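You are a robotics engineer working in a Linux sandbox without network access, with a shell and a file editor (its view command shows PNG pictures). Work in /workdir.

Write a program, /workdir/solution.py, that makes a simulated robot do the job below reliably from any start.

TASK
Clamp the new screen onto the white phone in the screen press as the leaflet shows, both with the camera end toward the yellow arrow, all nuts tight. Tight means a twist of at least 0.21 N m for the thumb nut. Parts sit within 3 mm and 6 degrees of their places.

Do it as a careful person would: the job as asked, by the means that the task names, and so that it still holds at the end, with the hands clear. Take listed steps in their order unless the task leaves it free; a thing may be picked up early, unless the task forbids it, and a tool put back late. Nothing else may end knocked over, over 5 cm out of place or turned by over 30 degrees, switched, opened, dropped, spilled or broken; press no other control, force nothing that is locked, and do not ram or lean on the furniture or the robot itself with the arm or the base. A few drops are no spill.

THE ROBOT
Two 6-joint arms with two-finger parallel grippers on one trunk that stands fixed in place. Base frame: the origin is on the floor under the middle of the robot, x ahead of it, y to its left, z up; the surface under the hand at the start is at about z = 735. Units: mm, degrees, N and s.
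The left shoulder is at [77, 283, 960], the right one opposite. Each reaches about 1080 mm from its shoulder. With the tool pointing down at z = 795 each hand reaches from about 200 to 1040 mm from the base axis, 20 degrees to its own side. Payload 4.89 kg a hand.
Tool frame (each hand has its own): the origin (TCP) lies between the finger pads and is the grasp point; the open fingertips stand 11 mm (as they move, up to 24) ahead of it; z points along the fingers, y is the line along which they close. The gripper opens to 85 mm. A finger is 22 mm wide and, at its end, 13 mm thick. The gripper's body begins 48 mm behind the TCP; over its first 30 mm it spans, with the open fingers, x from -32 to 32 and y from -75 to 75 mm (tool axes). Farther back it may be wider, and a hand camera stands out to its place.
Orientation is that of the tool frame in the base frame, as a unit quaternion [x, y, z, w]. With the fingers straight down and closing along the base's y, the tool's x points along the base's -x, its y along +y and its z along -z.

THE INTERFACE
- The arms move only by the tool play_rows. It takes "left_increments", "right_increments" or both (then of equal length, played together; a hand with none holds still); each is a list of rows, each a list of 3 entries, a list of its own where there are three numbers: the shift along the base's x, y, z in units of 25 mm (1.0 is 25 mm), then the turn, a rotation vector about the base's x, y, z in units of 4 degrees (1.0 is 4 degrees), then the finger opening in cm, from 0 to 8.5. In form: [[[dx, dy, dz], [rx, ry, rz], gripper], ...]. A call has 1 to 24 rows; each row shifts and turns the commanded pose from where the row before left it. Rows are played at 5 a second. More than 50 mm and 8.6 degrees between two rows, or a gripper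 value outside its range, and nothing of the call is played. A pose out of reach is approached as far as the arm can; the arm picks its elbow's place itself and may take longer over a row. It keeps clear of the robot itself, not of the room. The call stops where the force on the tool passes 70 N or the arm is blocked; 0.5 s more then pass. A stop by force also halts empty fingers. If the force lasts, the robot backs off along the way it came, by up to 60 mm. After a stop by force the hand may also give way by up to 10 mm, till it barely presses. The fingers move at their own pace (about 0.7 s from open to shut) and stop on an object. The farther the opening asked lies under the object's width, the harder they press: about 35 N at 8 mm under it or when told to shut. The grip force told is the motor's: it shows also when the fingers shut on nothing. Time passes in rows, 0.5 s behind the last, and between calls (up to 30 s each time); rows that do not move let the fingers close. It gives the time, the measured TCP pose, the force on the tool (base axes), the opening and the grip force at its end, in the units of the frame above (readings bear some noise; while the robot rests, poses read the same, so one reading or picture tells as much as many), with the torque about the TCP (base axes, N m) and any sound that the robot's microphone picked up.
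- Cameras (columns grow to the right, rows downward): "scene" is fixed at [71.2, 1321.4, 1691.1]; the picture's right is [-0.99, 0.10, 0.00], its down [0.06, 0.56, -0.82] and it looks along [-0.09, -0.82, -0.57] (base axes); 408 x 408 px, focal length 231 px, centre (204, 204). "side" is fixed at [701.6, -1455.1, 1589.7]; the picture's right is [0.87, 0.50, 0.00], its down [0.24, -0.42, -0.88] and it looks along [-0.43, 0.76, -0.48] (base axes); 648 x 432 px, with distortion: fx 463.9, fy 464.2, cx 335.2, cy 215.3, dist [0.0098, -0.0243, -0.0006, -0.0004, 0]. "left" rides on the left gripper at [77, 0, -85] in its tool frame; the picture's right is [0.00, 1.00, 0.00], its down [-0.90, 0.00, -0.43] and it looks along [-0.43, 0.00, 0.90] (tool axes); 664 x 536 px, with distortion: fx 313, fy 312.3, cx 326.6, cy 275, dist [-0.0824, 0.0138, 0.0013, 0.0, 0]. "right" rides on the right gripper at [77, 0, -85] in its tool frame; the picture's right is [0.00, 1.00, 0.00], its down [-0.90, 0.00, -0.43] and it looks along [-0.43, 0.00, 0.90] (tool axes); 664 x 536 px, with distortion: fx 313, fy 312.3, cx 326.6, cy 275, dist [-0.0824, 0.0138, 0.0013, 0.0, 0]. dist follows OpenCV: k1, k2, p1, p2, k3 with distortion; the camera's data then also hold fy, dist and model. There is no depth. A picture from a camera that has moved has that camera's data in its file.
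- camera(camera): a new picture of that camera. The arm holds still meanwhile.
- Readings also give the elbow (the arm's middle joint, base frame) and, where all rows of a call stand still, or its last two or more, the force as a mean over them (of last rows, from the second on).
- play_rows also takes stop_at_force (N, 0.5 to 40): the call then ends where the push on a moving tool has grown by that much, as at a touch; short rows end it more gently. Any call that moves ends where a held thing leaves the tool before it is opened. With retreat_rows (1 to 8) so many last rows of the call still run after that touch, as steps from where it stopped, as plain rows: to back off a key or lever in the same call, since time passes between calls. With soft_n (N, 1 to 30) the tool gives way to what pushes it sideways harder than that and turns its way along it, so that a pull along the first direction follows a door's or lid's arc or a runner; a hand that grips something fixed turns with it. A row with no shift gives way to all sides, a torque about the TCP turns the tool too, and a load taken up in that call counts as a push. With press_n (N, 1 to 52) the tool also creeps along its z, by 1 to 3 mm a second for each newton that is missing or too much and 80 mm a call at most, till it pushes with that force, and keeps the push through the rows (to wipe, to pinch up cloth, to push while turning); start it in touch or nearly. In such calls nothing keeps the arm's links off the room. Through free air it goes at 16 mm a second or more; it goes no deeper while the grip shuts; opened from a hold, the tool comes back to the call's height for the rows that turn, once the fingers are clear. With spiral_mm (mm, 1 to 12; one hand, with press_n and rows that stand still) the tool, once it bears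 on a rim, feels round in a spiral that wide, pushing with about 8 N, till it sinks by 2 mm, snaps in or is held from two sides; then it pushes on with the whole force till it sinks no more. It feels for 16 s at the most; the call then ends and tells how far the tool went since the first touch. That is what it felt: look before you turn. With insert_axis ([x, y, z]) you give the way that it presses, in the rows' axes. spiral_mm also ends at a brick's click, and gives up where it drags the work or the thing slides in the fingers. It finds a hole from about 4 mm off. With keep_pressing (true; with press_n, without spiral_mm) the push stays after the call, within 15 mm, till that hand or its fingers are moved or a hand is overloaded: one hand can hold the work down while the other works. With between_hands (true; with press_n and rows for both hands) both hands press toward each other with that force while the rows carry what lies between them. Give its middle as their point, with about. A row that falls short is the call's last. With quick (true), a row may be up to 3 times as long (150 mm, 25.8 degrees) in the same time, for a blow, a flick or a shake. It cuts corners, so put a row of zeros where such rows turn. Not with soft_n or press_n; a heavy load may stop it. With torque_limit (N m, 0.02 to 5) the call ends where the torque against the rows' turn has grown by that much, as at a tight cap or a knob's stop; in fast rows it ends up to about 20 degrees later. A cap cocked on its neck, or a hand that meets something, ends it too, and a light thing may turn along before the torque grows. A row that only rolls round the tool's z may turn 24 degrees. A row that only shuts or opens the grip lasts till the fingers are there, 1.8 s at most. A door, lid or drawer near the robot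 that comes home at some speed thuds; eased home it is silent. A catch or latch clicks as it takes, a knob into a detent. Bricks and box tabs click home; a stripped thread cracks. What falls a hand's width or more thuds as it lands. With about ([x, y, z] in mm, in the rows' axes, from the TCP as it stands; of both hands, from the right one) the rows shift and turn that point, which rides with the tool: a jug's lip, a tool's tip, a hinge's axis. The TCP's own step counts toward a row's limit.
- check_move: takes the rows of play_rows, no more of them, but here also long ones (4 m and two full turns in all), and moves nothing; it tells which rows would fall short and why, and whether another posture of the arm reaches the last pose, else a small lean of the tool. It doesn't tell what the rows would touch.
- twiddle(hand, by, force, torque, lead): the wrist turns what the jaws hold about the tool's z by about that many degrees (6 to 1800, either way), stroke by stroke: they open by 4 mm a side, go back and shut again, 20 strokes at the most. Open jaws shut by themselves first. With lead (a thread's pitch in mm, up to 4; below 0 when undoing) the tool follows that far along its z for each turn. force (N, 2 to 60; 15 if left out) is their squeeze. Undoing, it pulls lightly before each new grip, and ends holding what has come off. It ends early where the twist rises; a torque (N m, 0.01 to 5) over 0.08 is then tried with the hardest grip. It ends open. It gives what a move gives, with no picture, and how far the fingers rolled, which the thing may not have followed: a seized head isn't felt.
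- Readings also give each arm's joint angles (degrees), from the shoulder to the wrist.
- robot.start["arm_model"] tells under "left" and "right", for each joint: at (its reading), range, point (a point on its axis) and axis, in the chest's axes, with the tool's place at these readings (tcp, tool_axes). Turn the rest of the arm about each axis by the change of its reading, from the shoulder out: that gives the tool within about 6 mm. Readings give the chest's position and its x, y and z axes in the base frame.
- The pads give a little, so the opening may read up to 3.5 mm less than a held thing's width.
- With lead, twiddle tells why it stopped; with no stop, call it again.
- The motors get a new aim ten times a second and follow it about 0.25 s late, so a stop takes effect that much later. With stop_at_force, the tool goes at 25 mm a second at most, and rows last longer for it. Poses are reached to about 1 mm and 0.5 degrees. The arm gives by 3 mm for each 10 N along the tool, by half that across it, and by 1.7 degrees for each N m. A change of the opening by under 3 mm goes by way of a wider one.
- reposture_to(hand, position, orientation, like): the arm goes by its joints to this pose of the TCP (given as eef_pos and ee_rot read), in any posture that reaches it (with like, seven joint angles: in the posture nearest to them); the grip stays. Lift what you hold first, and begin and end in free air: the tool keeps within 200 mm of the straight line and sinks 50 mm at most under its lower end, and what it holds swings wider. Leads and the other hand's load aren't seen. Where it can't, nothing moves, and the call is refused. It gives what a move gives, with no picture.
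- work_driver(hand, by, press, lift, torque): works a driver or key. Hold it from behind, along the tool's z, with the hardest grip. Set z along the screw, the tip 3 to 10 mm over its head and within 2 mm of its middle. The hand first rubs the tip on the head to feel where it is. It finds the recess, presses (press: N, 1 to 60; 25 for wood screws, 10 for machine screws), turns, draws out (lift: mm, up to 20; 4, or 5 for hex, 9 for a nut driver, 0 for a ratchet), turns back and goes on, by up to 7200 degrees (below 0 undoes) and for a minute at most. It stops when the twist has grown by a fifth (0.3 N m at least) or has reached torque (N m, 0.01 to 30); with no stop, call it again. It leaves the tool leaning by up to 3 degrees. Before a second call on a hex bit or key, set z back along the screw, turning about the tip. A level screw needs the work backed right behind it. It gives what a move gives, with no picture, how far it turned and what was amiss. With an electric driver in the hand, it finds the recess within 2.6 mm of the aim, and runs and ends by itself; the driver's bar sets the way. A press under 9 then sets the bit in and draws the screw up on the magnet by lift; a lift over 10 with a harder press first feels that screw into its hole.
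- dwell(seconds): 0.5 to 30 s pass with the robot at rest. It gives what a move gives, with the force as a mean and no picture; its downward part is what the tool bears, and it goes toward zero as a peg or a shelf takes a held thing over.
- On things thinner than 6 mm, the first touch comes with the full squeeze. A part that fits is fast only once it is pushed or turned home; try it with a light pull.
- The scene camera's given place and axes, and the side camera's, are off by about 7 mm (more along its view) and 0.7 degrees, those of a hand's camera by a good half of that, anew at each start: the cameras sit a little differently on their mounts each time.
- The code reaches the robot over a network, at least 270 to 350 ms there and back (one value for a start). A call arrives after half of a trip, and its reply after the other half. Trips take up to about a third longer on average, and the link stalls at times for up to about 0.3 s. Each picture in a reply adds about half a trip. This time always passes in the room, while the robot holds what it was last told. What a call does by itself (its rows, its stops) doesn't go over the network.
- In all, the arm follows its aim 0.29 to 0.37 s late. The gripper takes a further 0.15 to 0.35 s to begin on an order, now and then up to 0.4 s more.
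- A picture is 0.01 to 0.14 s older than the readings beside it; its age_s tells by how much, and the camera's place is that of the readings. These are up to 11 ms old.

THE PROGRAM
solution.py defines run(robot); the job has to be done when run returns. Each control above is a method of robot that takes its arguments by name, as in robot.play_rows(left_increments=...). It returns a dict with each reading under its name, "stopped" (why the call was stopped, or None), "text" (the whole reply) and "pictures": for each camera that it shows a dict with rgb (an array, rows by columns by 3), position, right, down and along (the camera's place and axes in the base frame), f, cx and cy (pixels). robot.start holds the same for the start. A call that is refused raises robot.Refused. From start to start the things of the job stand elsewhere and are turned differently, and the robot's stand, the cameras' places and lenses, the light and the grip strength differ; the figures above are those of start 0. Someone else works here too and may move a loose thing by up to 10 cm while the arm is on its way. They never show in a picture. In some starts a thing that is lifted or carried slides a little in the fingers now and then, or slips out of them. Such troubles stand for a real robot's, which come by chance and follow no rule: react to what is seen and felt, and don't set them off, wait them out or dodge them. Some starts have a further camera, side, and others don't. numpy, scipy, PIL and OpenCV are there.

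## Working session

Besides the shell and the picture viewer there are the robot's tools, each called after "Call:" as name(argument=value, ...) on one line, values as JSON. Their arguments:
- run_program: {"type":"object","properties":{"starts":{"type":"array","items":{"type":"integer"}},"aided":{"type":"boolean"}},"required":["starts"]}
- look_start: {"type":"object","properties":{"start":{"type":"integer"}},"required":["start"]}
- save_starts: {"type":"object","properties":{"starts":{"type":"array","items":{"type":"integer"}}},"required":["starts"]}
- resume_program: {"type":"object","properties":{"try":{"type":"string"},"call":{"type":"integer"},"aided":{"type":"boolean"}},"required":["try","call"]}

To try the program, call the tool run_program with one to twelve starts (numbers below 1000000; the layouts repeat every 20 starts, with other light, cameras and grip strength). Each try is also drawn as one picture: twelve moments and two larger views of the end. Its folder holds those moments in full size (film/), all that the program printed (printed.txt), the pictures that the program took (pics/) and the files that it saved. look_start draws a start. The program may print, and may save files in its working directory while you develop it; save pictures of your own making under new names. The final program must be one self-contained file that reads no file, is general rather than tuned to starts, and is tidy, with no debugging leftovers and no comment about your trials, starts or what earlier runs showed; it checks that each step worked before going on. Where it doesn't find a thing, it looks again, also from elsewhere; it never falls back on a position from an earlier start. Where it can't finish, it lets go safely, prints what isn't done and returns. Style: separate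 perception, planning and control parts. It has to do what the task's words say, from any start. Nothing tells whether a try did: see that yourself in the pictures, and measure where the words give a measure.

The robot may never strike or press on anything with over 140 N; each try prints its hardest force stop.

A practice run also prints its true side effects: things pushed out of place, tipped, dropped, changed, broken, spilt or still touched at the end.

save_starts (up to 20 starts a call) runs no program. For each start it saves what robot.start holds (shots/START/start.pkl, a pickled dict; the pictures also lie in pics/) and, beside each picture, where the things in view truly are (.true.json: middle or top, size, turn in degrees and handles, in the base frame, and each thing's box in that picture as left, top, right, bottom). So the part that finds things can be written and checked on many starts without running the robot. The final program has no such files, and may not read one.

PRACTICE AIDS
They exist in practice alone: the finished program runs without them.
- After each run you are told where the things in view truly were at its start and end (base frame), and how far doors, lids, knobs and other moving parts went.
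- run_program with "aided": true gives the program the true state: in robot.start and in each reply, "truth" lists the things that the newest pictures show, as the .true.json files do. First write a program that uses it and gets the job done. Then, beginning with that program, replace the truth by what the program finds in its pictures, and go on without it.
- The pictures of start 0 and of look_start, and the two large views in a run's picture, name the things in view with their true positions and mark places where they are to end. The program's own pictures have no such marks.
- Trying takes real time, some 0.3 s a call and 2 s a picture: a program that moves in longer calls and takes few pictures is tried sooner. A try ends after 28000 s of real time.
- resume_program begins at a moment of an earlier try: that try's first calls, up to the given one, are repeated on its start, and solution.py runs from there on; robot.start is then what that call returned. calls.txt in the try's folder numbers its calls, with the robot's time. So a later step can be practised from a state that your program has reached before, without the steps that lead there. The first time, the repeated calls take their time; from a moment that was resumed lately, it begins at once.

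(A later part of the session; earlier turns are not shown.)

```bash
cd /workdir; cat dev/src/50_plan.py
```

```text
# =============================================================================
# Planning: seats, viewpoints, grasps, pushes, free spots and paths
# =============================================================================

HOVER_HEIGHT = 122.0        # of the TCP over the mat; the empty hand clears the press there
CLUTTER_HEIGHT = 85.0       # allowed for whatever stands around the mat
PITCHES = (-15, 15, 30)     # a leaning tool reaches nearer to the trunk than an upright one


def seats():
    """The places of all parts in the press's frame, in the leaflet's order."""
    places = {BAR: [(36, 0, 90), (-36, 0, 90)], BUFFER: [(*stud, 0) for stud in STUDS]}
    places[NUT] = places[BUFFER]
    heights = np.cumsum([kind.height for kind in PARTS])
    return [Thing(kind, Pose.level(x, y, height, yaw))
            for kind, height in zip(PARTS, heights) for x, y, yaw in places.get(kind, [(0, 0, 0)])]


def alike_poses(thing):
    """All poses in which the thing would look and fit the same."""
    return [thing.pose.nudged([0, 0, 0, 0, 0, angle]) for angle in range(0, 360, thing.kind.symmetry)]


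def viewpoint(target, heading, pitch, distance):
    """The tool pose at which the clear part of the hand camera's picture is centred on a target."""
    axes = downward(heading, pitch)
    return Pose(axes, target - axes @ (distance * CLEAR_SIGHT + CAMERA_PLACE))


def survey_viewpoints(mat, round_number):
    """For each quarter of the mat a list of tool poses, the best first; later rounds look from elsewhere."""
    frame = Pose.level(*mat.p, wrap(mat.yaw, 180))
    shift = 25 * ((round_number + 1) % 3 - 1)
    return [[viewpoint(frame.apply([x + shift, y, 0]), heading + shift, pitch, 310)
             for pitch in (10, 0, -12, -24, 22) for heading in (0, 40, -40)]
            for x, y in [(-75, -125), (-75, 125), (110, 125), (110, -125)]]


def press_viewpoints(press):
    """Three lists of tool poses that look at the press from different sides."""
    return [[viewpoint(press.p + 10 * UP, heading + swing, pitch + lean, distance)
             for lean in (0, -12, 12) for swing in (0, 30, -30)]
            for heading, pitch, distance in [(-80, -20, 240), (0, 12, 220), (80, -20, 240)]]


class Terrain:
    """How high everything on the bench stands, less the thing that is to be moved."""

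    def __init__(self, bench, without=None):
        self.bench, self.grid = bench, bench.grid
        self.on_mat = self.grid.cover(MAT.body(bench.mat))
        self.heights = bench.level - MAT.height * ~self.on_mat
        for thing in bench.ribs() + bench.press_parts() + bench.stack() + bench.loose:
            if not (thing is without or without and thing.kind is without.kind and coincide(thing, without)):
                cells = self.grid.cover(thing.body(0.8))
                tops = np.minimum(thing.top_at(self.grid.points[cells]), thing.body()[:, 2].max())
                if without and thing in bench.loose and bench.lies_on(without, thing):
                    tops = np.clip(without.top_at(self.grid.points[cells]) - without.kind.height, tops - 2, tops)
                self.heights[cells] = np.maximum(self.heights[cells], tops)
        self.near_heights = cv2.dilate(self.heights, self.grid.disc(3))
        clutter = cv2.dilate(bench.clutter.astype(np.uint8), self.grid.disc(6))
        self.depth_in_clutter = self.grid.step * cv2.distanceTransform(clutter, cv2.DIST_L2, 3)

    def room_under(self, points):
        return (points[:, 2] - lookup(self.grid.cells(points), self.heights)).min()

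    def near_miss(self, points):
        """How far the points stand below things that they pass closely."""
        return np.clip((lookup(self.grid.cells(points), self.near_heights) - points[:, 2]).max(), 0, 6)

    def intrusion(self, points):
        """How far points reach in among the things around the mat, whose heights are not known."""
        low = points[points[:, 2] < self.bench.level + CLUTTER_HEIGHT]
        return min(lookup(self.grid.cells(low), self.depth_in_clutter).max(initial=0), 25.0)

    def share_on_unexplained(self, points):
        strange = lookup(self.grid.cells(points[points[:, 2] < self.bench.level + 15]), self.bench.unexplained)
        return strange.sum() / max(len(strange), 1)

    def highest_near(self, point, radius):
        near = np.linalg.norm(self.grid.points[..., :2] - point[:2], axis=-1) < radius
        return self.heights[near].max(initial=self.bench.level + CLUTTER_HEIGHT * self.bench.clutter[near].any())

    def resting(self, thing):
        """The thing, upper side as its face, without the slight slant or gap under it that measuring leaves."""
        pose = thing.upper_side if thing.pose.tilt > 2.5 else thing.upper_side.levelled()
        cells = self.grid.cover(thing.body())
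        underside = Thing(thing.kind, pose).top_at(self.grid.points[cells]) - thing.kind.height
        gap = (underside - self.heights[cells]).min(initial=np.inf)
        return Thing(thing.kind, pose.raised(-gap) if 0 < gap < 3 else pose)

    def crowding(self):
        """From 0 to 1, how unfit each cell is for a thing to lie on: taken, or too near the trunk."""
        bench, (x, y, _) = self.bench, np.moveaxis(self.grid.points, -1, 0)
        taken = 1.0 * ((self.heights > bench.level + 1) | bench.unexplained | ~self.on_mat)
        for rib in bench.ribs():
            taken[self.grid.cover(rib.body(1))] *= 0.5
        return np.maximum(taken, np.clip((np.maximum(280, 180 + 0.6 * np.abs(y)) - x) / 100, 0, 1))


class Approach:
    """One way to put the fingertips down beside a thing. `top` is an upright tool frame where they pass the
    height of its top face; the tool leans by `pitch` about their lower corner. They go down at `opening`
    and then close to `width`; depths are those of the closed fingertips."""

    def __init__(self, thing, top, pitch, width, opening):
        self.thing, self.face, self.top, self.width, self.opening = thing, thing.pose, top, width, opening
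        self.lean = Pose(turn([0, pitch, 0])) @ Pose(p=(8 * np.sign(pitch), 0, -tip_reach(width)))
        self.swing = (tip_reach(width) - tip_reach(opening)) * np.cos(np.radians(pitch))
        self.cost = 0.1 * abs(pitch)
        self.way = np.zeros(3)      # of the fingers once they are down

    def at_depth(self, depth):
        return self.top.advanced(depth) @ self.lean

    def depth_at(self, tool):
        return (self.top.inverse() @ tool @ self.lean.inverse()).p[2]

    def hand_at(self, depth):
        return self.at_depth(depth).advanced(tip_reach(self.width)).apply(swept_by_hand(self.width, self.opening))

    def sink(self, wanted, terrain):
        """Settle on the depth, as near to the wanted one as there is room for, and count the risks."""
        shares = np.linspace(0, 1, int(np.linalg.norm(self.way) / 10) + 1)
        hand = np.vstack([self.hand_at(wanted) + share * self.way for share in shares])
        self.depth = wanted + min(0.0, terrain.room_under(hand) - 0.3)
        self.holds = self.depth > min(0.5 * self.thing.kind.height, 4.5)
        self.pose, self.standoff = self.at_depth(self.depth), self.at_depth(-6)
        rise = max(terrain.bench.level + HOVER_HEIGHT, self.thing.pose.p[2] + 60) - self.pose.p[2]
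        self.hover = self.pose.advanced(rise / self.pose.R[2, 2])
        self.failures = terrain.bench.failures_at(self.thing)
        repeats = sum(np.linalg.norm(self.pose.p - tried.p) < 7 and abs(wrap(self.pose.yaw - tried.yaw, 180)) < 20
                      for tried in self.failures)
        self.cost += (15 * max(0.0, 0.85 - self.thing.quality) + 4 * repeats + 12 * terrain.share_on_unexplained(hand)
                      + (0.25 + 0.75 * len(self.failures)) * terrain.intrusion(hand)
                      + 0.4 * terrain.near_miss(hand + (wanted - self.depth) * UP))

    def held(self):
        """The thing as it will sit in the tool's frame."""
        return Thing(self.thing.kind, self.pose.inverse() @ self.face)

    def course(self):
        """The poses that follow the hover, and one a little beyond them toward the trunk, as a margin."""
        return (self.standoff.at_height(self.hover.p[2]), self.pose.shifted((-8, 0, -8)), self.pose.shifted(self.way))


class Grasp(Approach):
    """Taking a thing from above, with the tool turned by `angle`, shifted along the thing by `offset`,
    rolled against it by `roll`, and with the open fingers `gap` away from its sides."""

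    GAP_COSTS = {6.0: 0.0, 4.0: 1.5, 2.5: 4.0, 1.5: 10.0}

    def __init__(self, thing, face, terrain, angle, offset, roll, pitch, gap):
        kind = thing.kind
        middle = face.nudged([offset, 0, -kind.height / 2, roll, 0, 0])
        lower_edge = kind.height / 2 - kind.width / 2 * np.sin(np.radians(abs(roll)))
        top = middle.nudged([0, 0, lower_edge, 0, 0, angle]) @ Pose(POINTING_DOWN)
        super().__init__(thing, top, pitch, kind.width, kind.width + 2 * gap)
        self.sink(max(kind.height - 0.5, 3.5), terrain)
        self.face = Thing(kind, face).turned_over().pose if thing.is_face_down else face
        self.suits_press = not pitch and abs(offset) <= (12 if kind in LAYERS else 36)     # clear of the studs
        self.cost += (10 * (1 - min(self.depth, kind.height) / kind.height) + self.GAP_COSTS[gap]
                      + 0.1 * abs(offset) + 0.3 * abs(roll) + 5 * len(self.failures)
                      + 15 * (thing.is_face_down and not can_be_tipped(self.held())))


class Pinch(Approach):
    """Taking a flat thing that stands on edge by its two faces. The fingers come in along `line`, the z axis of
    a frame in the thing's middle plane."""

    def __init__(self, thing, terrain, line):
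        track = line.apply(np.arange(-80, 20)[:, None] * UP)
        inside = within(thing.kind.outline, thing.pose.inverse().apply(track)) > 0
        super().__init__(thing, Pose(line.R, track[inside.argmax()]), 0, thing.kind.height, thing.kind.height + 20)
        self.sink(14.0, terrain)
        self.holds = inside.any() and self.depth > 8
        self.cost += 0.1 * line.tilt + 0.1 * np.linalg.norm(line.p - thing.middle) + 0.5 * (14 - self.depth)


class Push(Approach):
    """Shoving a thing along `way` with the shut fingers, which reach `depth` below `height` behind it."""

    def __init__(self, thing, terrain, way, height, depth, heading, pitch):
        body, ahead = thing.body(), way / np.linalg.norm(way)
        super().__init__(thing, Pose(downward(heading), (*body.mean(0)[:2], height)), pitch, 0.0, 0.0)
        hand = self.hand_at(depth)
        overlap = (hand[hand[:, 2] < body[:, 2].max() + 2] @ ahead).max() - (body @ ahead).min()
        self.top, self.way = self.top.shifted(-(overlap + 4) * ahead), way + 4 * ahead
        self.sink(depth, terrain)


def grasps_of(thing, bench, awkward=False):
    """The grasps of a thing that leave its neighbours alone; if asked for, also leaning and far-out ones."""
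    terrain, kind = Terrain(bench, thing), thing.kind
    face, slant = terrain.resting(thing).pose, np.degrees(np.arcsin(thing.upper_side.R[2, 1]))
    rolls = [0.0] + (np.clip([-slant / 2, -slant], -15, 15).tolist() if kind in LAYERS and abs(slant) > 2.5 else [])
    near, far = ([0], [0]) if kind.is_round else (range(-36, 37, 4), range(-48, 49, 8))
    stances = set(itertools.product(near, rolls, [0]))
    if awkward:
        stances.update(itertools.product(far, [0], PITCHES))
        stances.update(itertools.product(far, rolls + [-12, -6, 6, 12] * (not kind.is_round), [0]))
    grasps = []
    for angle, stance in itertools.product(range(0, 360, min(kind.symmetry, 180)), sorted(stances)):
        options = [Grasp(thing, face, terrain, angle, *stance, gap) for gap in Grasp.GAP_COSTS]
        grasps += sorted((grasp for grasp in options if grasp.holds), key=lambda grasp: grasp.cost)[:1]
    return grasps


def pinches_of(thing, bench):
    terrain, pinches = Terrain(bench, thing), []
    for angle, offset, side in itertools.product(range(0, 360, 30), (0, 30, -30), (90, -90)):
        line = Pose(thing.pose.R @ turn(angle * UP) @ turn([side, 0, 0]), thing.middle)
        if line.R[2, 2] < 0 and line.tilt < 55:
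            pinches.append(Pinch(thing, terrain, line.nudged([offset, 0, 0, 0, 0, 0])))
            pinches[-1].cost += 2 * bool(angle % 90)
    return [pinch for pinch in pinches if pinch.holds]


def pushes_along(way, thing, terrain, height, depth):
    bearing = np.degrees(np.arctan2(way[1], way[0]))
    pushes = [Push(thing, terrain, way, height, depth, bearing + angle, pitch)
              for angle in (0, 90, 180, 270) for pitch in (0, *PITCHES)]
    return [push for push in pushes if push.holds]


def pushes_of(thing, bench):
    """The shoves that slide a clearly seen thing over the mat, the cheaper the more room it has afterward."""
    kind, terrain, pushes = thing.kind, Terrain(bench, thing), []
    face = terrain.resting(thing)
    for angle, distance in itertools.product(range(0, 360, 45 if kind.is_round else 90), (35, 60)):
        ahead = turn([0, 0, thing.pose.yaw + angle])[:, 0]
        way, corners = distance * ahead, thing.body()
        if thing.quality > 0.8 and within(MAT.body(bench.mat)[:4, :2], thing.pose.p + way) > 30:
            passed = terrain.crowding[bench.grid.cover(np.vstack([corners, corners + way]))].mean()
            around = terrain.crowding[bench.grid.cover(thing.body(15) + way)].mean()
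            rear = thing.pose.p + ahead * ((corners - thing.pose.p) @ ahead).min()
            for push in pushes_along(way, thing, terrain, face.top_at(rear), max(kind.height - 1, 3.5)):
                push.cost += 6 + 15 * (passed + around)
                pushes.append(push)
    return pushes


def topplings_of(thing, bench):
    """The shoves at its highest part that tip a thing on edge over, so that it lies face up."""
    axis = thing.pose.R[:, 2] * [1, 1, 0]
    top, terrain = thing.body()[:, 2].max(), Terrain(bench, thing)
    return [push for side in ((-1,) if thing.kind.back else (-1, 1))
            for push in pushes_along(24 * side * axis / np.linalg.norm(axis), thing, terrain, top, 7.0)]


def ways_to_shift(thing, bench):
    if thing.pose.tilt <= STEEP:
        return grasps_of(thing, bench, awkward=True) + pushes_of(thing, bench)
    if thing.kind.is_round:
        return topplings_of(thing, bench)
    return pinches_of(thing, bench) + (topplings_of(thing, bench) if thing.pose.tilt > 75 else [])


def laid_flat(held):
    """A held thing's pose in the tool frame once it is let go and its sideways slant has fallen flat."""
    normal = held.pose.R[:, 2]
    roll = np.arctan2(normal[1], -normal[2])
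    middle = held.pose.advanced(-held.kind.height / 2).p + held.kind.width / 2 * abs(np.sin(roll)) * UP
    return Pose(turn([-np.degrees(roll), 0, 0]) @ held.pose.R, middle).advanced(held.kind.height / 2)


def tool_poses_for(held, place):
    """The tool poses that put a held thing in a place."""
    return [pose @ laid_flat(held).inverse() for pose in alike_poses(place)]


def lean_to_lay_flat(held):
    """How far the tool would have to lean for a held thing to lie flat and face up."""
    return np.degrees(np.arccos(np.clip(-held.pose.R[2, 2], -1, 1)))


def can_be_tipped(held):
    """Whether a thing that cannot be laid face up reaches far enough ahead to be stood on edge and let fall."""
    lean, normal = lean_to_lay_flat(held), held.pose.R[:, 2]
    ahead = held.middle @ (UP - normal[2] * normal)
    return STEEP < lean < 120 or 120 <= lean < 155 and ahead > 0.25 * held.kind.length * np.sin(np.radians(lean))


def tipping_pose(held, place):
    """The tool pose that stands a held thing on its far edge, from where it falls face up into a place."""
    flat = place @ held.pose.inverse()
    ahead = flat.R[:, 2] * [1, 1, 0] / np.linalg.norm(flat.R[:2, 2])
    edge = place.p + ahead * ((held.kind.body(place) - place.p) @ ahead).max() - held.kind.height * UP
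    tipping = turn(np.cross(UP, ahead) * min(lean_to_lay_flat(held) - STEEP, 80))
    return Pose(tipping, edge) @ flat.shifted(-edge)


def open_hand(pose, width, extra):
    """The points of the hand at a tool pose, as it opens from a width."""
    return pose.advanced(tip_reach(width)).apply(swept_by_hand(width, min(width + extra, FULL_OPENING)))


def clears_hand(pose, width, terrain):
    """Whether the hand behind the fingertips, holding a part and then letting go, touches nothing."""
    hand = open_hand(pose, width, 9)
    return terrain.room_under(hand[(hand - pose.p) @ pose.R[:, 2] < tip_reach(width) - 12]) > 0


def poses_to_let_go(held, width, spot, terrain):
    """The tool poses at which a held thing can be left on a spot: face up, if the hold allows that."""
    places, poses = [spot, spot.nudged(HALF_TURN)], []
    if not can_be_tipped(held):
        held = held.turned_over() if lean_to_lay_flat(held) > 90 else held
        poses = [pose for place in places for pose in tool_poses_for(held, Thing(held.kind, place))]
        return [pose for pose in poses
                if clears_hand(pose, width, terrain) and not terrain.intrusion(open_hand(pose, width, 9))]
    for pose in (tipping_pose(held, place) for place in places):
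        arm_shadow = [pose.advanced(-back).at_height(spot.p[2]).p for back in (0, 80, 160, 240)]
        lack = max(0.0, -terrain.room_under(open_hand(pose, width, 25)))
        if lack < 25 and not terrain.intrusion(np.array(arm_shadow)):
            poses.append(pose.raised(lack))
    return poses


def cheapest(options, arm):
    """Of options (added cost, approach, seat or None) the best approach that the arm can make, with its seat."""
    def is_refused(pose):
        return any(np.linalg.norm(pose.p - other.p) < 12 and abs(wrap(pose.yaw - other.yaw)) < 20
                   and np.linalg.norm(pose.R[:, 2] - other.R[:, 2]) < 0.07 for other in refused)

    def gets_to(seat, grasp):
        return any(arm.reaches(goal) and arm.reaches(goal.raised(70)) for goal in tool_poses_for(grasp.held(), seat))

    refused = []
    for _, plan, seat in sorted(options, key=lambda option: option[0] + option[1].cost + arm.effort(option[1].hover)):
        if not is_refused(plan.pose) and arm.reaches(plan.pose) and (seat is None or gets_to(seat, plan)):
            if arm.way_to(plan.hover, *plan.course()):
                return plan, seat
            refused.append(plan.pose)
    return None, None


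def uppermost(thing, bench):
    """The thing itself, or what lies on top of it."""
    things = [thing]
    for _ in range(3):
        things = [upper for lower in things for upper in bench.covers(lower) or [lower]]
    return things


def obstacles_to(kind, bench):
    """What might be moved so that a part of the kind can be taken, each with the cost of that detour."""
    def strange_area_around(thing):
        return bench.unexplained[bench.grid.cover(thing.body(20))].sum()

    def crowds(other):
        return max(part.overlap(other, 25)[0] for part in parts)

    parts = bench.next_of_kind(kind)
    ranked = [(8, part) for part in parts]
    if parts:
        ranked += zip(itertools.count(14), sorted(filter(crowds, bench.loose), key=crowds, reverse=True))
    if all(part.is_overturned for part in parts):       # it may lie hidden under a layer
        layers = sorted((thing for thing in bench.loose if thing.kind in LAYERS), key=strange_area_around, reverse=True)
        ranked += zip(itertools.count(40 if parts else 8, 8), layers)
    return {upper: detour for detour, thing in ranked[::-1] for upper in uppermost(thing, bench)}


def next_move(seat, arm, bench, moved):
    """The best grasp of a part for the seat, and that seat; else a way to shift the part or something in
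    its way, and None. `moved` lists the kinds that were shifted for this seat already."""
    parts = bench.next_of_kind(seat.kind)
    options = [(0, grasp, seat) for part in parts if not (part.is_overturned or bench.covers(part))
               for grasp in grasps_of(part, bench) if grasp.suits_press]
    easy = cheapest([option for option in options if option[1].cost < 9], arm)
    if easy[0]:
        return easy
    options = [option for option in options if option[1].cost >= 9]
    for thing, detour in obstacles_to(seat.kind, bench).items():
        repeats = moved.count(thing.kind)
        if repeats < thing.kind.count + 2 * bool(parts):
            options += [(detour + 3 * repeats, plan, None) for plan in ways_to_shift(thing, bench)]
    return cheapest(options, arm)


def free_spots(kind, origin, terrain):
    """Places on the mat with room for a thing and the fingers, away from where it lay; best first."""
    bench, grid = terrain.bench, terrain.grid
    crowding = np.maximum(terrain.crowding, grid.cover(kind.body(origin, 5)))
    way = np.linalg.norm(grid.points[..., :2] - (origin.p[:2] + bench.mat.p[:2]) / 2, axis=-1)
    window, spots = Grid(grid.frame, (180, 180), grid.step), []
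    for yaw in range(0, 180, 45 if kind.is_round else 15):
        frame = grid.frame.nudged([0, 0, 0, 0, 0, yaw])
        fingers = frame.apply(lifted(rounded_box(40, kind.width + 50, 0), 0))
        cost = cv2.filter2D(crowding, -1, window.cover(kind.body(frame, 6)) + 0.3 * window.cover(fingers)) + 0.1 * way
        best = np.unravel_index(cost.argmin(), cost.shape)
        spots.append((cost[best], Pose(frame.R, (*grid.points[best][:2], bench.level + kind.height))))
    return [pose for _, pose in sorted(spots, key=lambda pair: pair[0])]


def carrying_path(straight, hang, terrain):
    """A straight path raised in one arch over all that stands near it; `hang` is the load's reach below the TCP."""
    heights = np.array([terrain.highest_near(pose.p, 95) + hang + 10 for pose in straight])
    heights[[0, -1]] = np.maximum(heights[[0, -1]], [straight[0].p[2], straight[-1].p[2]])
    heights = np.minimum(np.maximum.accumulate(heights), np.maximum.accumulate(heights[::-1])[::-1])
    for k in range(len(heights) - 2, 0, -1):
        heights[k] = max(heights[k], heights[k + 1] - 15)
    return [pose.at_height(height) for pose, height in zip(straight, heights)]
```

```bash
cd /workdir; cat dev/src/45_bench.py; cat dev/dbg.py dev/exp4.py dev/build.sh
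```

```text
class Bench:
    """What is known of the mat, the press, the parts in the press and the loose parts."""

    SEARCH_MARGIN = 80.0

    def __init__(self, mat):
        self.lay_mat(mat)
        self.press = None
        self.loose = []
        self.mounted = []       # posed in the press's frame
        self.views = []         # those of the last update
        self.failures = []      # pairs of a thing and the tool pose at which handling it went wrong

    def lay_mat(self, mat):
        self.mat, self.level = mat, mat.p[2]
        self.grid = Grid(mat.raised(5), (MAT.length + 300, MAT.width + 300), 1.5)
        self.unexplained = np.zeros(self.grid.shape, bool)          # on the mat
        self.clutter = ~self.grid.cover(MAT.body(mat, 15))          # around it, where no bare table was seen

    def ribs(self):
        return standing_on(self.mat, RIB, RIBS)

    def press_parts(self):
        return [Thing(PRESS, self.press)] + uprights(self.press)

    def stud_bodies(self):
        return [stud.body() for stud in standing_on(self.press, STUD, STUDS)]

    def placed(self, seat):
        """A thing given in the press's frame, in the base frame."""
        return Thing(seat.kind, self.press @ seat.pose)

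    def stack(self):
        return [self.placed(seat) for seat in self.mounted]

    def stack_bodies(self):
        return [thing.body(0.5) for thing in self.stack()]

    def of_kind(self, kind):
        return [thing for thing in self.loose if thing.kind is kind]

    def missing(self):
        known = [thing.kind for thing in self.loose + self.mounted]
        return [kind for kind in PARTS if known.count(kind) < kind.count]

    def next_of_kind(self, kind):
        """The loose parts to choose from; one that fell on the stack has to go first."""
        stack, parts = Thing(BED, self.press), self.of_kind(kind)
        return [part for part in parts if part.overlap(stack)[0] > 0] or parts

    def failures_at(self, thing):
        return [tool for missed, tool in self.failures
                if missed.kind is thing.kind and np.linalg.norm(missed.pose.p - thing.pose.p) < thing.kind.width / 2]

    def top_view(self, views, height):
        size = np.array([MAT.length, MAT.width]) + 2 * self.SEARCH_MARGIN
        return TopView(views, self.mat.raised(height), size)

    def measure_press(self, views, hidden_by=()):
        """Follow the press in new views; tells whether it stands where it was."""
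        hidden_by = list(hidden_by) + self.stack_bodies()
        seen = fit_pose(PRESS, self.press, views, LEVEL, NARROW, hidden_by)
        if seen.quality < 0.7:
            seen = clearest([seen, confirm(PRESS, self.press, views, LEVEL, (10,) + WIDE, hidden_by)])
        if seen.quality > 0.5:
            self.press = seen.pose
        return seen.quality > 0.5

    def find_press(self, views):
        """Search the views for the press; tells whether it is there."""
        if self.press and self.measure_press(views):
            return True
        found = [confirm(PRESS, guess, views, LEVEL if self.mounted else UPRIGHT, (12, 9) + WIDE)
                 for guess in itertools.islice(self.top_view(views, PRESS.height).proposals(PRESS), 4)]
        best = clearest(found)
        if best is None or best.quality < 0.3:
            return False
        self.press = best.pose
        return True

    def calibrate(self, mount, views):
        """Fit a hand camera's mount and the press to each other; tells whether they agree."""
        tries, hidden_by = [], self.stack_bodies()
        for depth in 0, 7, -7, 14, -14:
            mount.values = mount.nominal + [0, 0, depth, 0, 0, 0]
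            guess = fit_pose(PRESS, self.press, views, UPRIGHT, (12, 9) + WIDE, hidden_by).pose
            tries.append((fit_pose(PRESS, guess, views, UPRIGHT, (14, 10) + WIDE, hidden_by, mount), mount.values))
            if tries[-1][0].quality > 0.92:
                break
        seen, mount.values = max(tries, key=lambda pair: pair[0].quality)
        self.press, mount.calibrated = seen.pose.levelled(), seen.quality > 0.8
        return mount.calibrated

    def measure_mat(self, views):
        """Place the mat exactly, level with the foot of the press."""
        guess = find_mat(views, self.press.p[2] - PRESS.height) or self.mat
        self.lay_mat(fit_mat(guess, self.press, views, [thing.body(1) for thing in self.press_parts() + self.loose]))

    def update(self, views):
        """Find the parts that lie face up on the mat; others, and those out of sight, stay as they are known."""
        in_sight = [thing for thing in self.loose
                    if not thing.is_overturned and any(self.in_sight(thing, view) for view in views)]
        unseen = [thing for thing in self.loose if thing not in in_sight]
        found = [follow(thing, views, self.stud_bodies()) for thing in in_sight]
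        top_view = self.top_view(views, 10.0)
        for kind in PARTS:
            found += self.search(kind, top_view, self.distinct(found, unseen) + self.stack())
        self.loose = [self.grounded(thing) for thing in self.distinct(found, unseen)]
        self.views = views
        self.mark_unexplained(views)

    def find_lost(self):
        """Search the last views for missing parts, which may stand on edge, lie face down or lie on the press."""
        while self.missing():
            backdrops = [self.backdrop(view) for view in self.views]
            found = [Silhouette(kind, self.views, backdrops, self.level).search(self.mat) for kind in self.missing()]
            found.sort(key=lambda pair: -pair[1] * pair[0].kind.length * pair[0].kind.width)
            thing = next(filter(None, (self.checked(thing) for thing, _ in found)), None)
            if thing is None:
                return
            self.loose.append(thing)
            self.mark_unexplained(self.views)

    def checked(self, silhouette):
        """The part that a silhouette stands for, or None; one that lies flat has to show its edges too."""
        kind, side = silhouette.kind, silhouette.upper_side
        if side.tilt < STEEP and silhouette.quality > 0.2:
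            seen = confirm_loose(kind, side, self.views, self.stud_bodies())
            if kind.back and seen.quality < 0.8:
                back = confirm_loose(kind.back, side, self.views, self.stud_bodies())
                seen = clearest([seen, Thing(kind, back.turned_over().pose, min(back.quality, 0.75))])
            is_new = not any(coincide(seen, other) for other in self.of_kind(kind))
            return seen if seen.quality >= MIN_QUALITY and is_new else None
        return Thing(kind, silhouette.pose if kind.back else side, MIN_QUALITY) if silhouette.quality > 0.4 else None

    def in_sight(self, thing, view):
        beside_press = thing.overlap(Thing(PRESS, self.press))[0] == 0
        blockers = [part.body() for part in self.press_parts() + self.stack()] if beside_press else []
        return share_in_sight(thing, view, view.without(blockers, 0)) > 0.7

    def search(self, kind, top_view, known):
        """Sightings of a kind beside the press, beyond those that are clearly known, until there are enough."""
        def is_new(guess):
            on_press = within(Thing(PRESS, self.press).footprint(), guess.p) > 0
            return not on_press and not any(coincide(Thing(kind, guess), thing) for thing in clear)

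        clear, found = [thing for thing in known if thing.quality > 0.8], []
        guesses = filter(is_new, top_view.proposals(kind))
        while sum(thing.kind is kind for thing in clear) < kind.count and len(found) < 3 * kind.count + 1:
            guess = next(guesses, None)
            if guess is None:
                break
            if kind not in LAYERS:
                guess = guess.at_height(self.level + kind.height)
            seen = confirm_loose(kind, guess, top_view.views, self.stud_bodies())
            seen.quality *= any(share_in_sight(seen, view) > 0.6 for view in top_view.views)
            found.append(seen)
            if seen.quality > 0.8 and not any(coincide(seen, thing) for thing in clear):
                clear.append(seen)
        return found

    def backdrop(self, view):
        """The pixels of a view that look as the known things would make them look, and those that do not."""
        layers = [thing for thing in self.stack() if thing.kind in LAYERS]
        on_mat, on_stack = view.covered_by([MAT.body(self.mat, -3)]), view.covered_by([t.body(1) for t in layers], 1)
        on_press = view.covered_by([PRESS.body(self.press, 1)])
        usual = (colour_mask(view, "blue") | colour_mask(view, "wood") & ~on_mat
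                 | on_press & colour_mask(view, "dark") & ~colour_mask(view, "pale"))
        predictable = on_mat & ~on_stack
        for outline, colour in layers[-1].kind.paint if layers else []:
            painted = view.covered_by([layers[-1].pose.apply(lifted(outline, 0))])
            usual, predictable = np.where(painted, colour_mask(view, colour), usual), predictable | painted
        others = [thing.body(1) for thing in uprights(self.press) + self.loose + self.stack()[len(layers):]]
        shown = view.without(others + [self.press.apply(lifted(PRESS.paint[-1][0], 0))], 1)
        strange = cv2.morphologyEx((predictable & ~usual).astype(np.uint8), cv2.MORPH_OPEN, np.ones((5, 5)))
        dark_fringe = cv2.dilate(strange * colour_mask(view, "dark"), np.ones((3, 3)))      # blue bleeds into it
        return shown & usual & (dark_fringe == 0), shown & (strange > 0)

    def distinct(self, found, unseen):
        """The best sightings, with no thing twice and no more of a kind than there are."""
        found = [thing for thing in found if thing.quality >= MIN_QUALITY and not thing.is_overturned]
        found, kept = sorted(found, key=lambda thing: -thing.quality), []
        for thing in sorted(found + unseen, key=lambda thing: thing.quality < 0.75):
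            rivals = kept + [part for part in self.stack() if part.kind is thing.kind]
            if sum(other.kind is thing.kind for other in rivals) < thing.kind.count:
                if not any(coincide(thing, other) for other in rivals):
                    kept.append(thing)
        return kept

    def grounded(self, thing):
        """The thing, raised if it was measured as sunk into the mat or the table."""
        floor = self.level - MAT.height * (within(MAT.body(self.mat)[:4, :2], thing.pose.p) < 0)
        sunk = floor + thing.kind.height / 2 - thing.middle[2]
        return Thing(thing.kind, thing.pose.raised(max(0.0, sunk)), thing.quality)

    def mark_unexplained(self, views):
        """Note where the mat and the table are covered by something that is none of the known things."""
        grid, known = self.grid, [thing.body(1.5) for thing in self.loose + self.stack() + self.press_parts()]
        seen, blue, wood = np.zeros((3, *grid.shape), bool)
        for view in views:
            pixels = view.project(grid.points)
            shown = view.shows(pixels, view.without(known))
            seen |= shown
            blue |= shown & lookup(pixels, colour_mask(view, "blue"))
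            wood |= shown & lookup(pixels, colour_mask(view, "wood"))
        vacant = ~np.any([grid.cover(body) for body in known], axis=0)
        strange = np.where(seen, ~blue, self.unexplained) & grid.cover(MAT.body(self.mat, -6))
        self.unexplained = grid.without_specks(strange & vacant, 1.5)
        self.clutter = grid.without_specks(self.clutter & ~wood & vacant, 8)

    def lies_on(self, upper, lower):
        """Whether one thing rests on another: by whose outline shows there, else by their heights."""
        area, middle = lower.overlap(upper)
        if upper is lower or area < 2:
            return False
        if max(upper.pose.tilt, lower.pose.tilt) > STEEP:
            return upper.pose.tilt > lower.pose.tilt
        shown = share_shown_over(upper, lower, self.views), share_shown_over(lower, upper, self.views)
        if None not in shown and abs(shown[0] - shown[1]) > 0.3:
            return shown[0] > shown[1]
        return upper.top_at(middle) > lower.top_at(middle)

    def covers(self, thing):
        return [other for other in self.loose if self.lies_on(other, thing)]

    def seen_in(self, seat, views):
        """The part that the views show in a seat, or None; a nut may stand anywhere on its stud."""
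        kind, place = seat.kind, self.placed(seat).pose
        hidden_by = [part.body() for part in uprights(self.press)] if kind in LAYERS else self.stud_bodies()
        if kind is BUFFER:      # black on dark grey, it shows best by hiding the bar under it
            foot = place.apply(lifted(kind.patches[0][0], -kind.height))
            hidden = colour_share("dark", foot, views, [view.without(hidden_by) for view in views]) or 0.0
            return Thing(kind, place, hidden) if hidden > 0.6 else None
        if kind is NUT:
            guesses = [place.nudged([0, 0, z, 0, 0, yaw]) for z in (0, 6, 12) for yaw in (0, 18)]
            spread, highest = ON_THREAD, 16.0
        else:
            guesses, spread, highest = [place], SEATED, 3.0
        seen = clearest(confirm(kind, guess, views, spread, WIDE[1:], hidden_by) for guess in guesses)
        offset = place.inverse() @ seen.pose
        in_line = kind.is_round or (abs(wrap(offset.yaw, kind.symmetry)) < 4 and offset.tilt < 4)
        in_place = np.linalg.norm(offset.p[:2]) < 2.5 and -4 < offset.p[2] < highest
        return seen if seen.quality > 0.5 and in_line and in_place else None

    def mount(self, seat):
        if seat not in self.mounted:
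            self.mounted.append(seat)
        self.loose = [thing for thing in self.loose if not coincide(thing, self.placed(seat))]

import pickle,time,traceback,re
np.set_printoptions(precision=2,suppress=True,linewidth=170)
_log=open('log.txt','w');_n=[0];_calls=[0];_J=[None]
def ps(p): return f"({p.p[0]:.1f},{p.p[1]:.1f},{p.p[2]:.1f}) y{p.yaw:.1f} t{p.tilt:.1f}"
def log(*a): print(*a,file=_log,flush=True)
def _extra(a): return [l for l in a.reply['text'].split('\n') if not l.startswith(('left','right','chest','clock','stopped'))] or ''
def st(a,tag): log(f"  [{tag}] #{_calls[0]} t={a.reply['clock']} {ps(a.pose)} F{a.force} w={a.opening} g={a.reply[a.side+'_gripper_force']}", (a.reply['stopped'] or '')[:60 if 'changed by' in (a.reply['stopped'] or '') else 300], _extra(a))
class _R:
    def __init__(s,r): s._r=r;s.start=r.start;s.Refused=r.Refused
    def __getattr__(s,k):
        f=getattr(s._r,k)
        def g(**kw):
            _calls[0]+=1;o=f(**kw)
            if k=='camera':
                _n[0]+=1;a=_J[0].arm;b=_J[0].bench
                pickle.dump({**a.reply,**o,'mount':a.mount.values,'press':(b.press.R,b.press.p) if b and b.press else None,'held':(a.held.kind.name,a.held.pose.R,a.held.pose.p) if a.held else None},open(f'v{_n[0]:03d}.pkl','wb'))
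            if k!='check_move' and k!='camera' and any('sound' in x or 'hear' in x for x in o): log('    SOUND',_calls[0],[(x,o[x]) for x in o if 'sound' in x or 'hear' in x])
            if k=='check_move' and any('fall short' in x for x in o): log('    check_move:',o['text'][:110].replace('\n',' '))
            return o
        return g
def _wrap(cls,name,after=None,before=None):
    f=getattr(cls,name)
    def g(s,*a,**k):
        if before: before(s,*a,**k)
        r=f(s,*a,**k)
        if after: after(s,r,*a,**k)
        return r
    setattr(cls,name,g)
def _things(b): return '; '.join(f'{t.kind.name[:6]} {ps(t.pose)} q{t.quality:.2f}' for t in b.loose)
_wrap(Job,'__init__',lambda s,r,*a:_J.__setitem__(0,s))
_wrap(Job,'persist',before=lambda s,step,seat:log(f'== {step.__name__} {seat.kind.name} #{_calls[0]} t={s.arm.reply["clock"]}'))
_wrap(Job,'take_stock',before=lambda s,seat:st(s.arm,'TAKE STOCK'))
_wrap(Scout,'survey',lambda s,r,*a:log(f'  survey {s.arm.side} pic{_n[0]} press {ps(s.bench.press)} mount {s.arm.mount.values-s.arm.mount.nominal} unexpl {int(s.bench.unexplained.sum()*2.25)}\n     ',_things(s.bench)))
_wrap(Scout,'check_seat',lambda s,r,seat:log(f'  seat pic{_n[0]} q{r.quality:.2f} {ps(s.bench.placed(seat).pose.inverse()@r.pose)}'))
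_wrap(Handler,'hover',lambda s,r,g:log(f'  hover pic{_n[0]+1} {g.thing.kind.name} {ps(g.thing.pose)} h{g.pose.heading:.0f} tilt{g.pose.tilt:.0f} {type(g).__name__} c{g.cost:.1f}'))
_wrap(Handler,'reach_down',lambda s,r,g:st(s.arm,f'down dz={(g.pose.inverse()@s.arm.pose).p}'),lambda s,g:log(f'  {type(g).__name__} {g.thing.kind.name} {ps(g.thing.pose)} q{g.thing.quality:.2f} h{g.pose.heading:.0f} {g.held().pose.p if isinstance(g,Grasp) else g.way} tilt{g.pose.tilt:.0f} open{g.opening:.0f} depth{g.depth:.1f} cost{g.cost:.1f}'))
_wrap(Handler,'pick',lambda s,r,g:st(s.arm,'picked'))
_wrap(Handler,'set_aside',lambda s,r,o,**k:log('  set aside',ps(s.bench.loose[-1].pose)))
_h=[None]
_wrap(Handler,'aim_at',lambda s,r,seat:log(f'  aim pic{_n[0]} held {s.arm.held.pose.p} d{(_h[0].inverse()@s.arm.held.pose).p}{turn_vector((_h[0].inverse()@s.arm.held.pose).R)} q{_q[-2:]} dpress {s.bench.press.p-_h[1].p}'),lambda s,seat:_h.__setitem__(slice(None),[s.arm.held.pose,s.bench.press]))
_wrap(Handler,'push_home',lambda s,r,g,e:st(s.arm,f'pushed {s.arm.pose.p-g.p}'))
_wrap(Arm,'feel',lambda s,r,g,f,**k:r and st(s,f'  touch{f} left {s.pose.p[2]-g.p[2]:.1f}'))
_wrap(Arm,'feel_for_hole',lambda s,r:st(s,'spiral'))
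_wrap(Arm,'twiddle',lambda s,r,by,k:st(s,f'twiddle {by:.0f} {k} T{s.reply[s.side+"_torque"]}'))
_wrap(Arm,'settle',lambda s,r,g,*a:(_calls[0]-_c0[0]>3 or np.linalg.norm(s.pose.p-g.p)>1) and log(f'    settle n={_calls[0]-_c0[0]} {s.pose.p-g.p}'),lambda s,g,*a:_c0.__setitem__(0,_calls[0]));_c0=[0]
_wrap(Arm,'trim',before=lambda s:s.aim.gap_to(s.pose)[0]>3.5 and log(f'    off #{_calls[0]} {s.pose.p-s.aim.p} F{s.force}'))
_wrap(Handler,'shove',lambda s,r,g:st(s.arm,'shoved'))
_wrap(Handler,'catches_on_guides',lambda s,r,h:st(s.arm,f'guides pic{_n[0]} caught={r} q{_q[-2:]} {turn_vector(s.arm.load().pose.R.T@_L[0].pose.R)}'));_L=[None]
_wrap(Handler,'measure_load',lambda s,r,v:_L.__setitem__(0,r))
_wrap(Bench,'checked',lambda s,r,t:log(f'  silhouette {t.kind.name} {ps(s.press.inverse()@t.pose)} down={t.is_face_down} q{t.quality:.2f} ->',r and f'{ps(r.pose)} down={r.is_face_down} q{r.quality:.2f}'))
_wrap(Job,'employ',lambda s,r,a,i:log('ARM',a.side))
_wrap(Scout,'glance',lambda s,r:log(f'    glance pic{_n[0]} n={len(s.bench.loose)}'))
_q=[];_fp=fit_pose
def fit_pose(*a,**k):
    r=_fp(*a,**k);_q.append(round(float(r.quality),2));del _q[:-4];return r
_si=Setback.__init__
def _sinit(s,m): _si(s,m);log(f'!! SETBACK #{_calls[0]} pic{_n[0]} q{_q}',m)
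Setback.__init__=_sinit
_run=run
def run(robot):
    try:_run(_R(robot))
    except Exception: log(traceback.format_exc());raise
    log('END',_calls[0],_n[0],_J[0].arm.reply['clock'])

_rng=np.random.default_rng();_drop=[None];_T=[None]
_TN={BED:'red rubber bed',PHONE:'white phone body',SCREEN:'new screen',PAD:'yellow rubber pad',PLATE:'pressure plate',BAR:'cross bar',BUFFER:'rubber buffer',NUT:'thumb nut'}
_mv=Arm.move;_ins=Handler.insert
def _insert(s,seat):
    _drop[0]=seat if seat in _todo else None
    return _ins(s,seat)
def _move(s,*goals,**k):
    if _drop[0] and s.held and len(goals)>3:
        seat=_drop[0];_drop[0]=None;_todo.remove(seat);kind=s.held.kind
        poses=s.waypoints(goals);poses=poses+poses[-1:]*2;rows=s.rows(poses)[:24];n=max(1,len(rows)-2-int(_rng.integers(2,7)))
        for r in rows[n:]: r[2]=(kind.width+8)/10
        s.read(s.robot.play_rows(**{s.side+'_increments':rows}));s.aim=s.pose;s.held=None;s.asked_opening=kind.width+8
        s.robot.dwell(seconds=0.5);_T[0]=kind;log('DROP',kind.name,n,len(rows));raise Setback('dropped on purpose')
    return _mv(s,*goals,**k)
Arm.move=_move;Handler.insert=_insert
_lk=Arm.look;_seen={}
def _look(s):
    reply=s.robot.camera(camera=s.side)
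    for t in reply.get('truth',[]):
        if _T[0] and t['name']==_TN[_T[0]]: _seen[tuple(t['centre'])]=t
    return s.view_of(reply['pictures'][s.side])
Arm.look=_look
_ts=Job.take_stock
def _take(s,seat):
    _seen.clear()
    try:_ts(s,seat)
    finally:
        for t in _seen.values():
            c=s.bench.press.inverse().apply(t['centre'])
            if seat.kind.count==1 or t['tilt']>20 or t['foot_top_z'][0]>745: log('TRUTH',_n[0],t['name'],c.round(),'yaw',round(wrap(t['yaw']+90-s.bench.press.yaw)),'tilt',t['tilt'],t['foot_top_z'],'| seen:',[(s.bench.press.inverse().apply(u.pose.p).round().tolist(),round(u.pose.tilt),round(float(u.quality),2),int(u.is_face_down)) for u in s.bench.of_kind(seat.kind)][:4],seat in s.bench.mounted)
Job.take_stock=_take
def _jobrun(job):
    global _todo
    S=job.seats;job.seats=S[:8]+[S[11]];_todo=S[:6]+[S[7],S[11]];job.ATTEMPTS=5
    park(job.idle)
    for seat in job.seats:
        try: job.persist(job.fit_nut if seat.kind is NUT else job.fit_part,seat)
        except Setback:
            log('FAILED',seat.kind.name)
            if seat.kind is not BUFFER: raise
Job.run=_jobrun
cd /workdir/dev; cat src/*.py "$@" > /workdir/solution.py; python -m pyflakes /workdir/solution.py 2>/dev/null; python -c "import ast;ast.parse(open('/workdir/solution.py').read())"
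```

```bash
cd /workdir; grep -n -i -B8 -A8 "fell short" runs/021_start139/log.txt | cut -c1-260 | head -80; sed -n 240,258p runs/021_start139/calls.txt | cut -c1-260
```

```text
69-  aim pic52 held [-0.04  0.18 12.28] d[-0.48  0.03 -0.15][-0.15  0.33  0.15] q[1.0, 0.92] dpress [0.19 0.01 0.  ]
70-  aim pic53 held [ 0.03  0.21 12.21] d[-0.06  0.01  0.07][-0.03  0.01 -0.02] q[1.0, 0.86] dpress [-0.01  0.    0.  ]
71-    settle n=6 [ 0.1  -0.59 -0.53]
72-  [guides pic54 caught=False q[0.86, 1.0] [ 0.07 -0.08 -0.02]] #241 t=529.4 (627.0,0.4,787.2) y179.9 t0.3 F[-0.1  0.   0.5] w=57.0 g=18.4  
73-  [pushed [-0.2  -0.09 -0.13]] #242 t=532.1 (627.1,0.3,781.1) y179.9 t0.3 F[-1.4 -0.8  5.9] w=57.0 g=18.7  
74-  seat pic55 q1.00 (0.0,0.1,0.5) y-0.0 t0.1
75-== fit_part yellow pad #245 t=536.8
76-ARM left
77:!! SETBACK #253 pic55 q[0.86, 1.0, 0.9, 1.0] the left arm fell short of its goal
78-  [TAKE STOCK] #253 t=561.1 (663.4,-121.4,1070.5) y180.0 t9.5 F[-0.4  0.8  0.3] w=85.1 g=0.0  
79-  survey left pic62 press (627.1,0.4,750.8) y-0.0 t0.0 mount [ 7.78 -0.2  -0.77 -0.07  0.28 -0.19] unexpl 0
80-      pressu (797.9,-176.3,753.2) y0.3 t0.6 q1.00; yellow (732.1,134.7,742.6) y89.9 t0.3 q0.92; buffer (556.7,121.0,748.9) y0.1 t0.4 q0.91; buffer (601.9,99.0,748.9) y0.1 t0.4 q0.90; cross  (625.1,163.2,744.8) y-0.0 t0.4 q0.89; thumb  (679.5,-179.3,750.8) y
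81-  hover pic63 yellow pad (732.1,134.7,742.6) y89.9 t0.3 h-90 tilt0 Grasp c1.0
82-    glance pic63 n=12
83-  Grasp yellow pad (732.2,135.2,742.6) y90.0 t0.3 q1.00 h-90 [ 0.    0.   14.96] tilt0 open70 depth4.5 cost1.0
84-  [down dz=[ 0.34  0.26 -0.19]] #284 t=618.5 (732.5,135.5,756.9) y90.2 t0.0 F[ 0.7  1.1 -0.2] w=70.4 g=0.1  
85-  [picked] #286 t=622.2 (732.1,134.7,766.7) y90.2 t0.0 F[ 0.2  0.7 -0.9] w=58.1 g=26.6  
240 529.4 s play_rows
241 529.8 s camera
242 532.1 s play_rows
243 534.6 s play_rows
244 536.8 s play_rows
245 537.2 s camera
246 543.5 s play_rows
247 547.0 s play_rows
248 550.7 s play_rows
249 551.2 s check_move
250 556.5 s play_rows
251 557.7 s play_rows
252 559.4 s play_rows
253 561.1 s play_rows
254 561.5 s check_move
255 564.1 s play_rows
256 564.5 s camera
257 565.0 s check_move
258 568.1 s play_rows
```

```bash
cd /workdir; bash dev/build.sh dbg.py exp4.py
```

```text
(no output)
```

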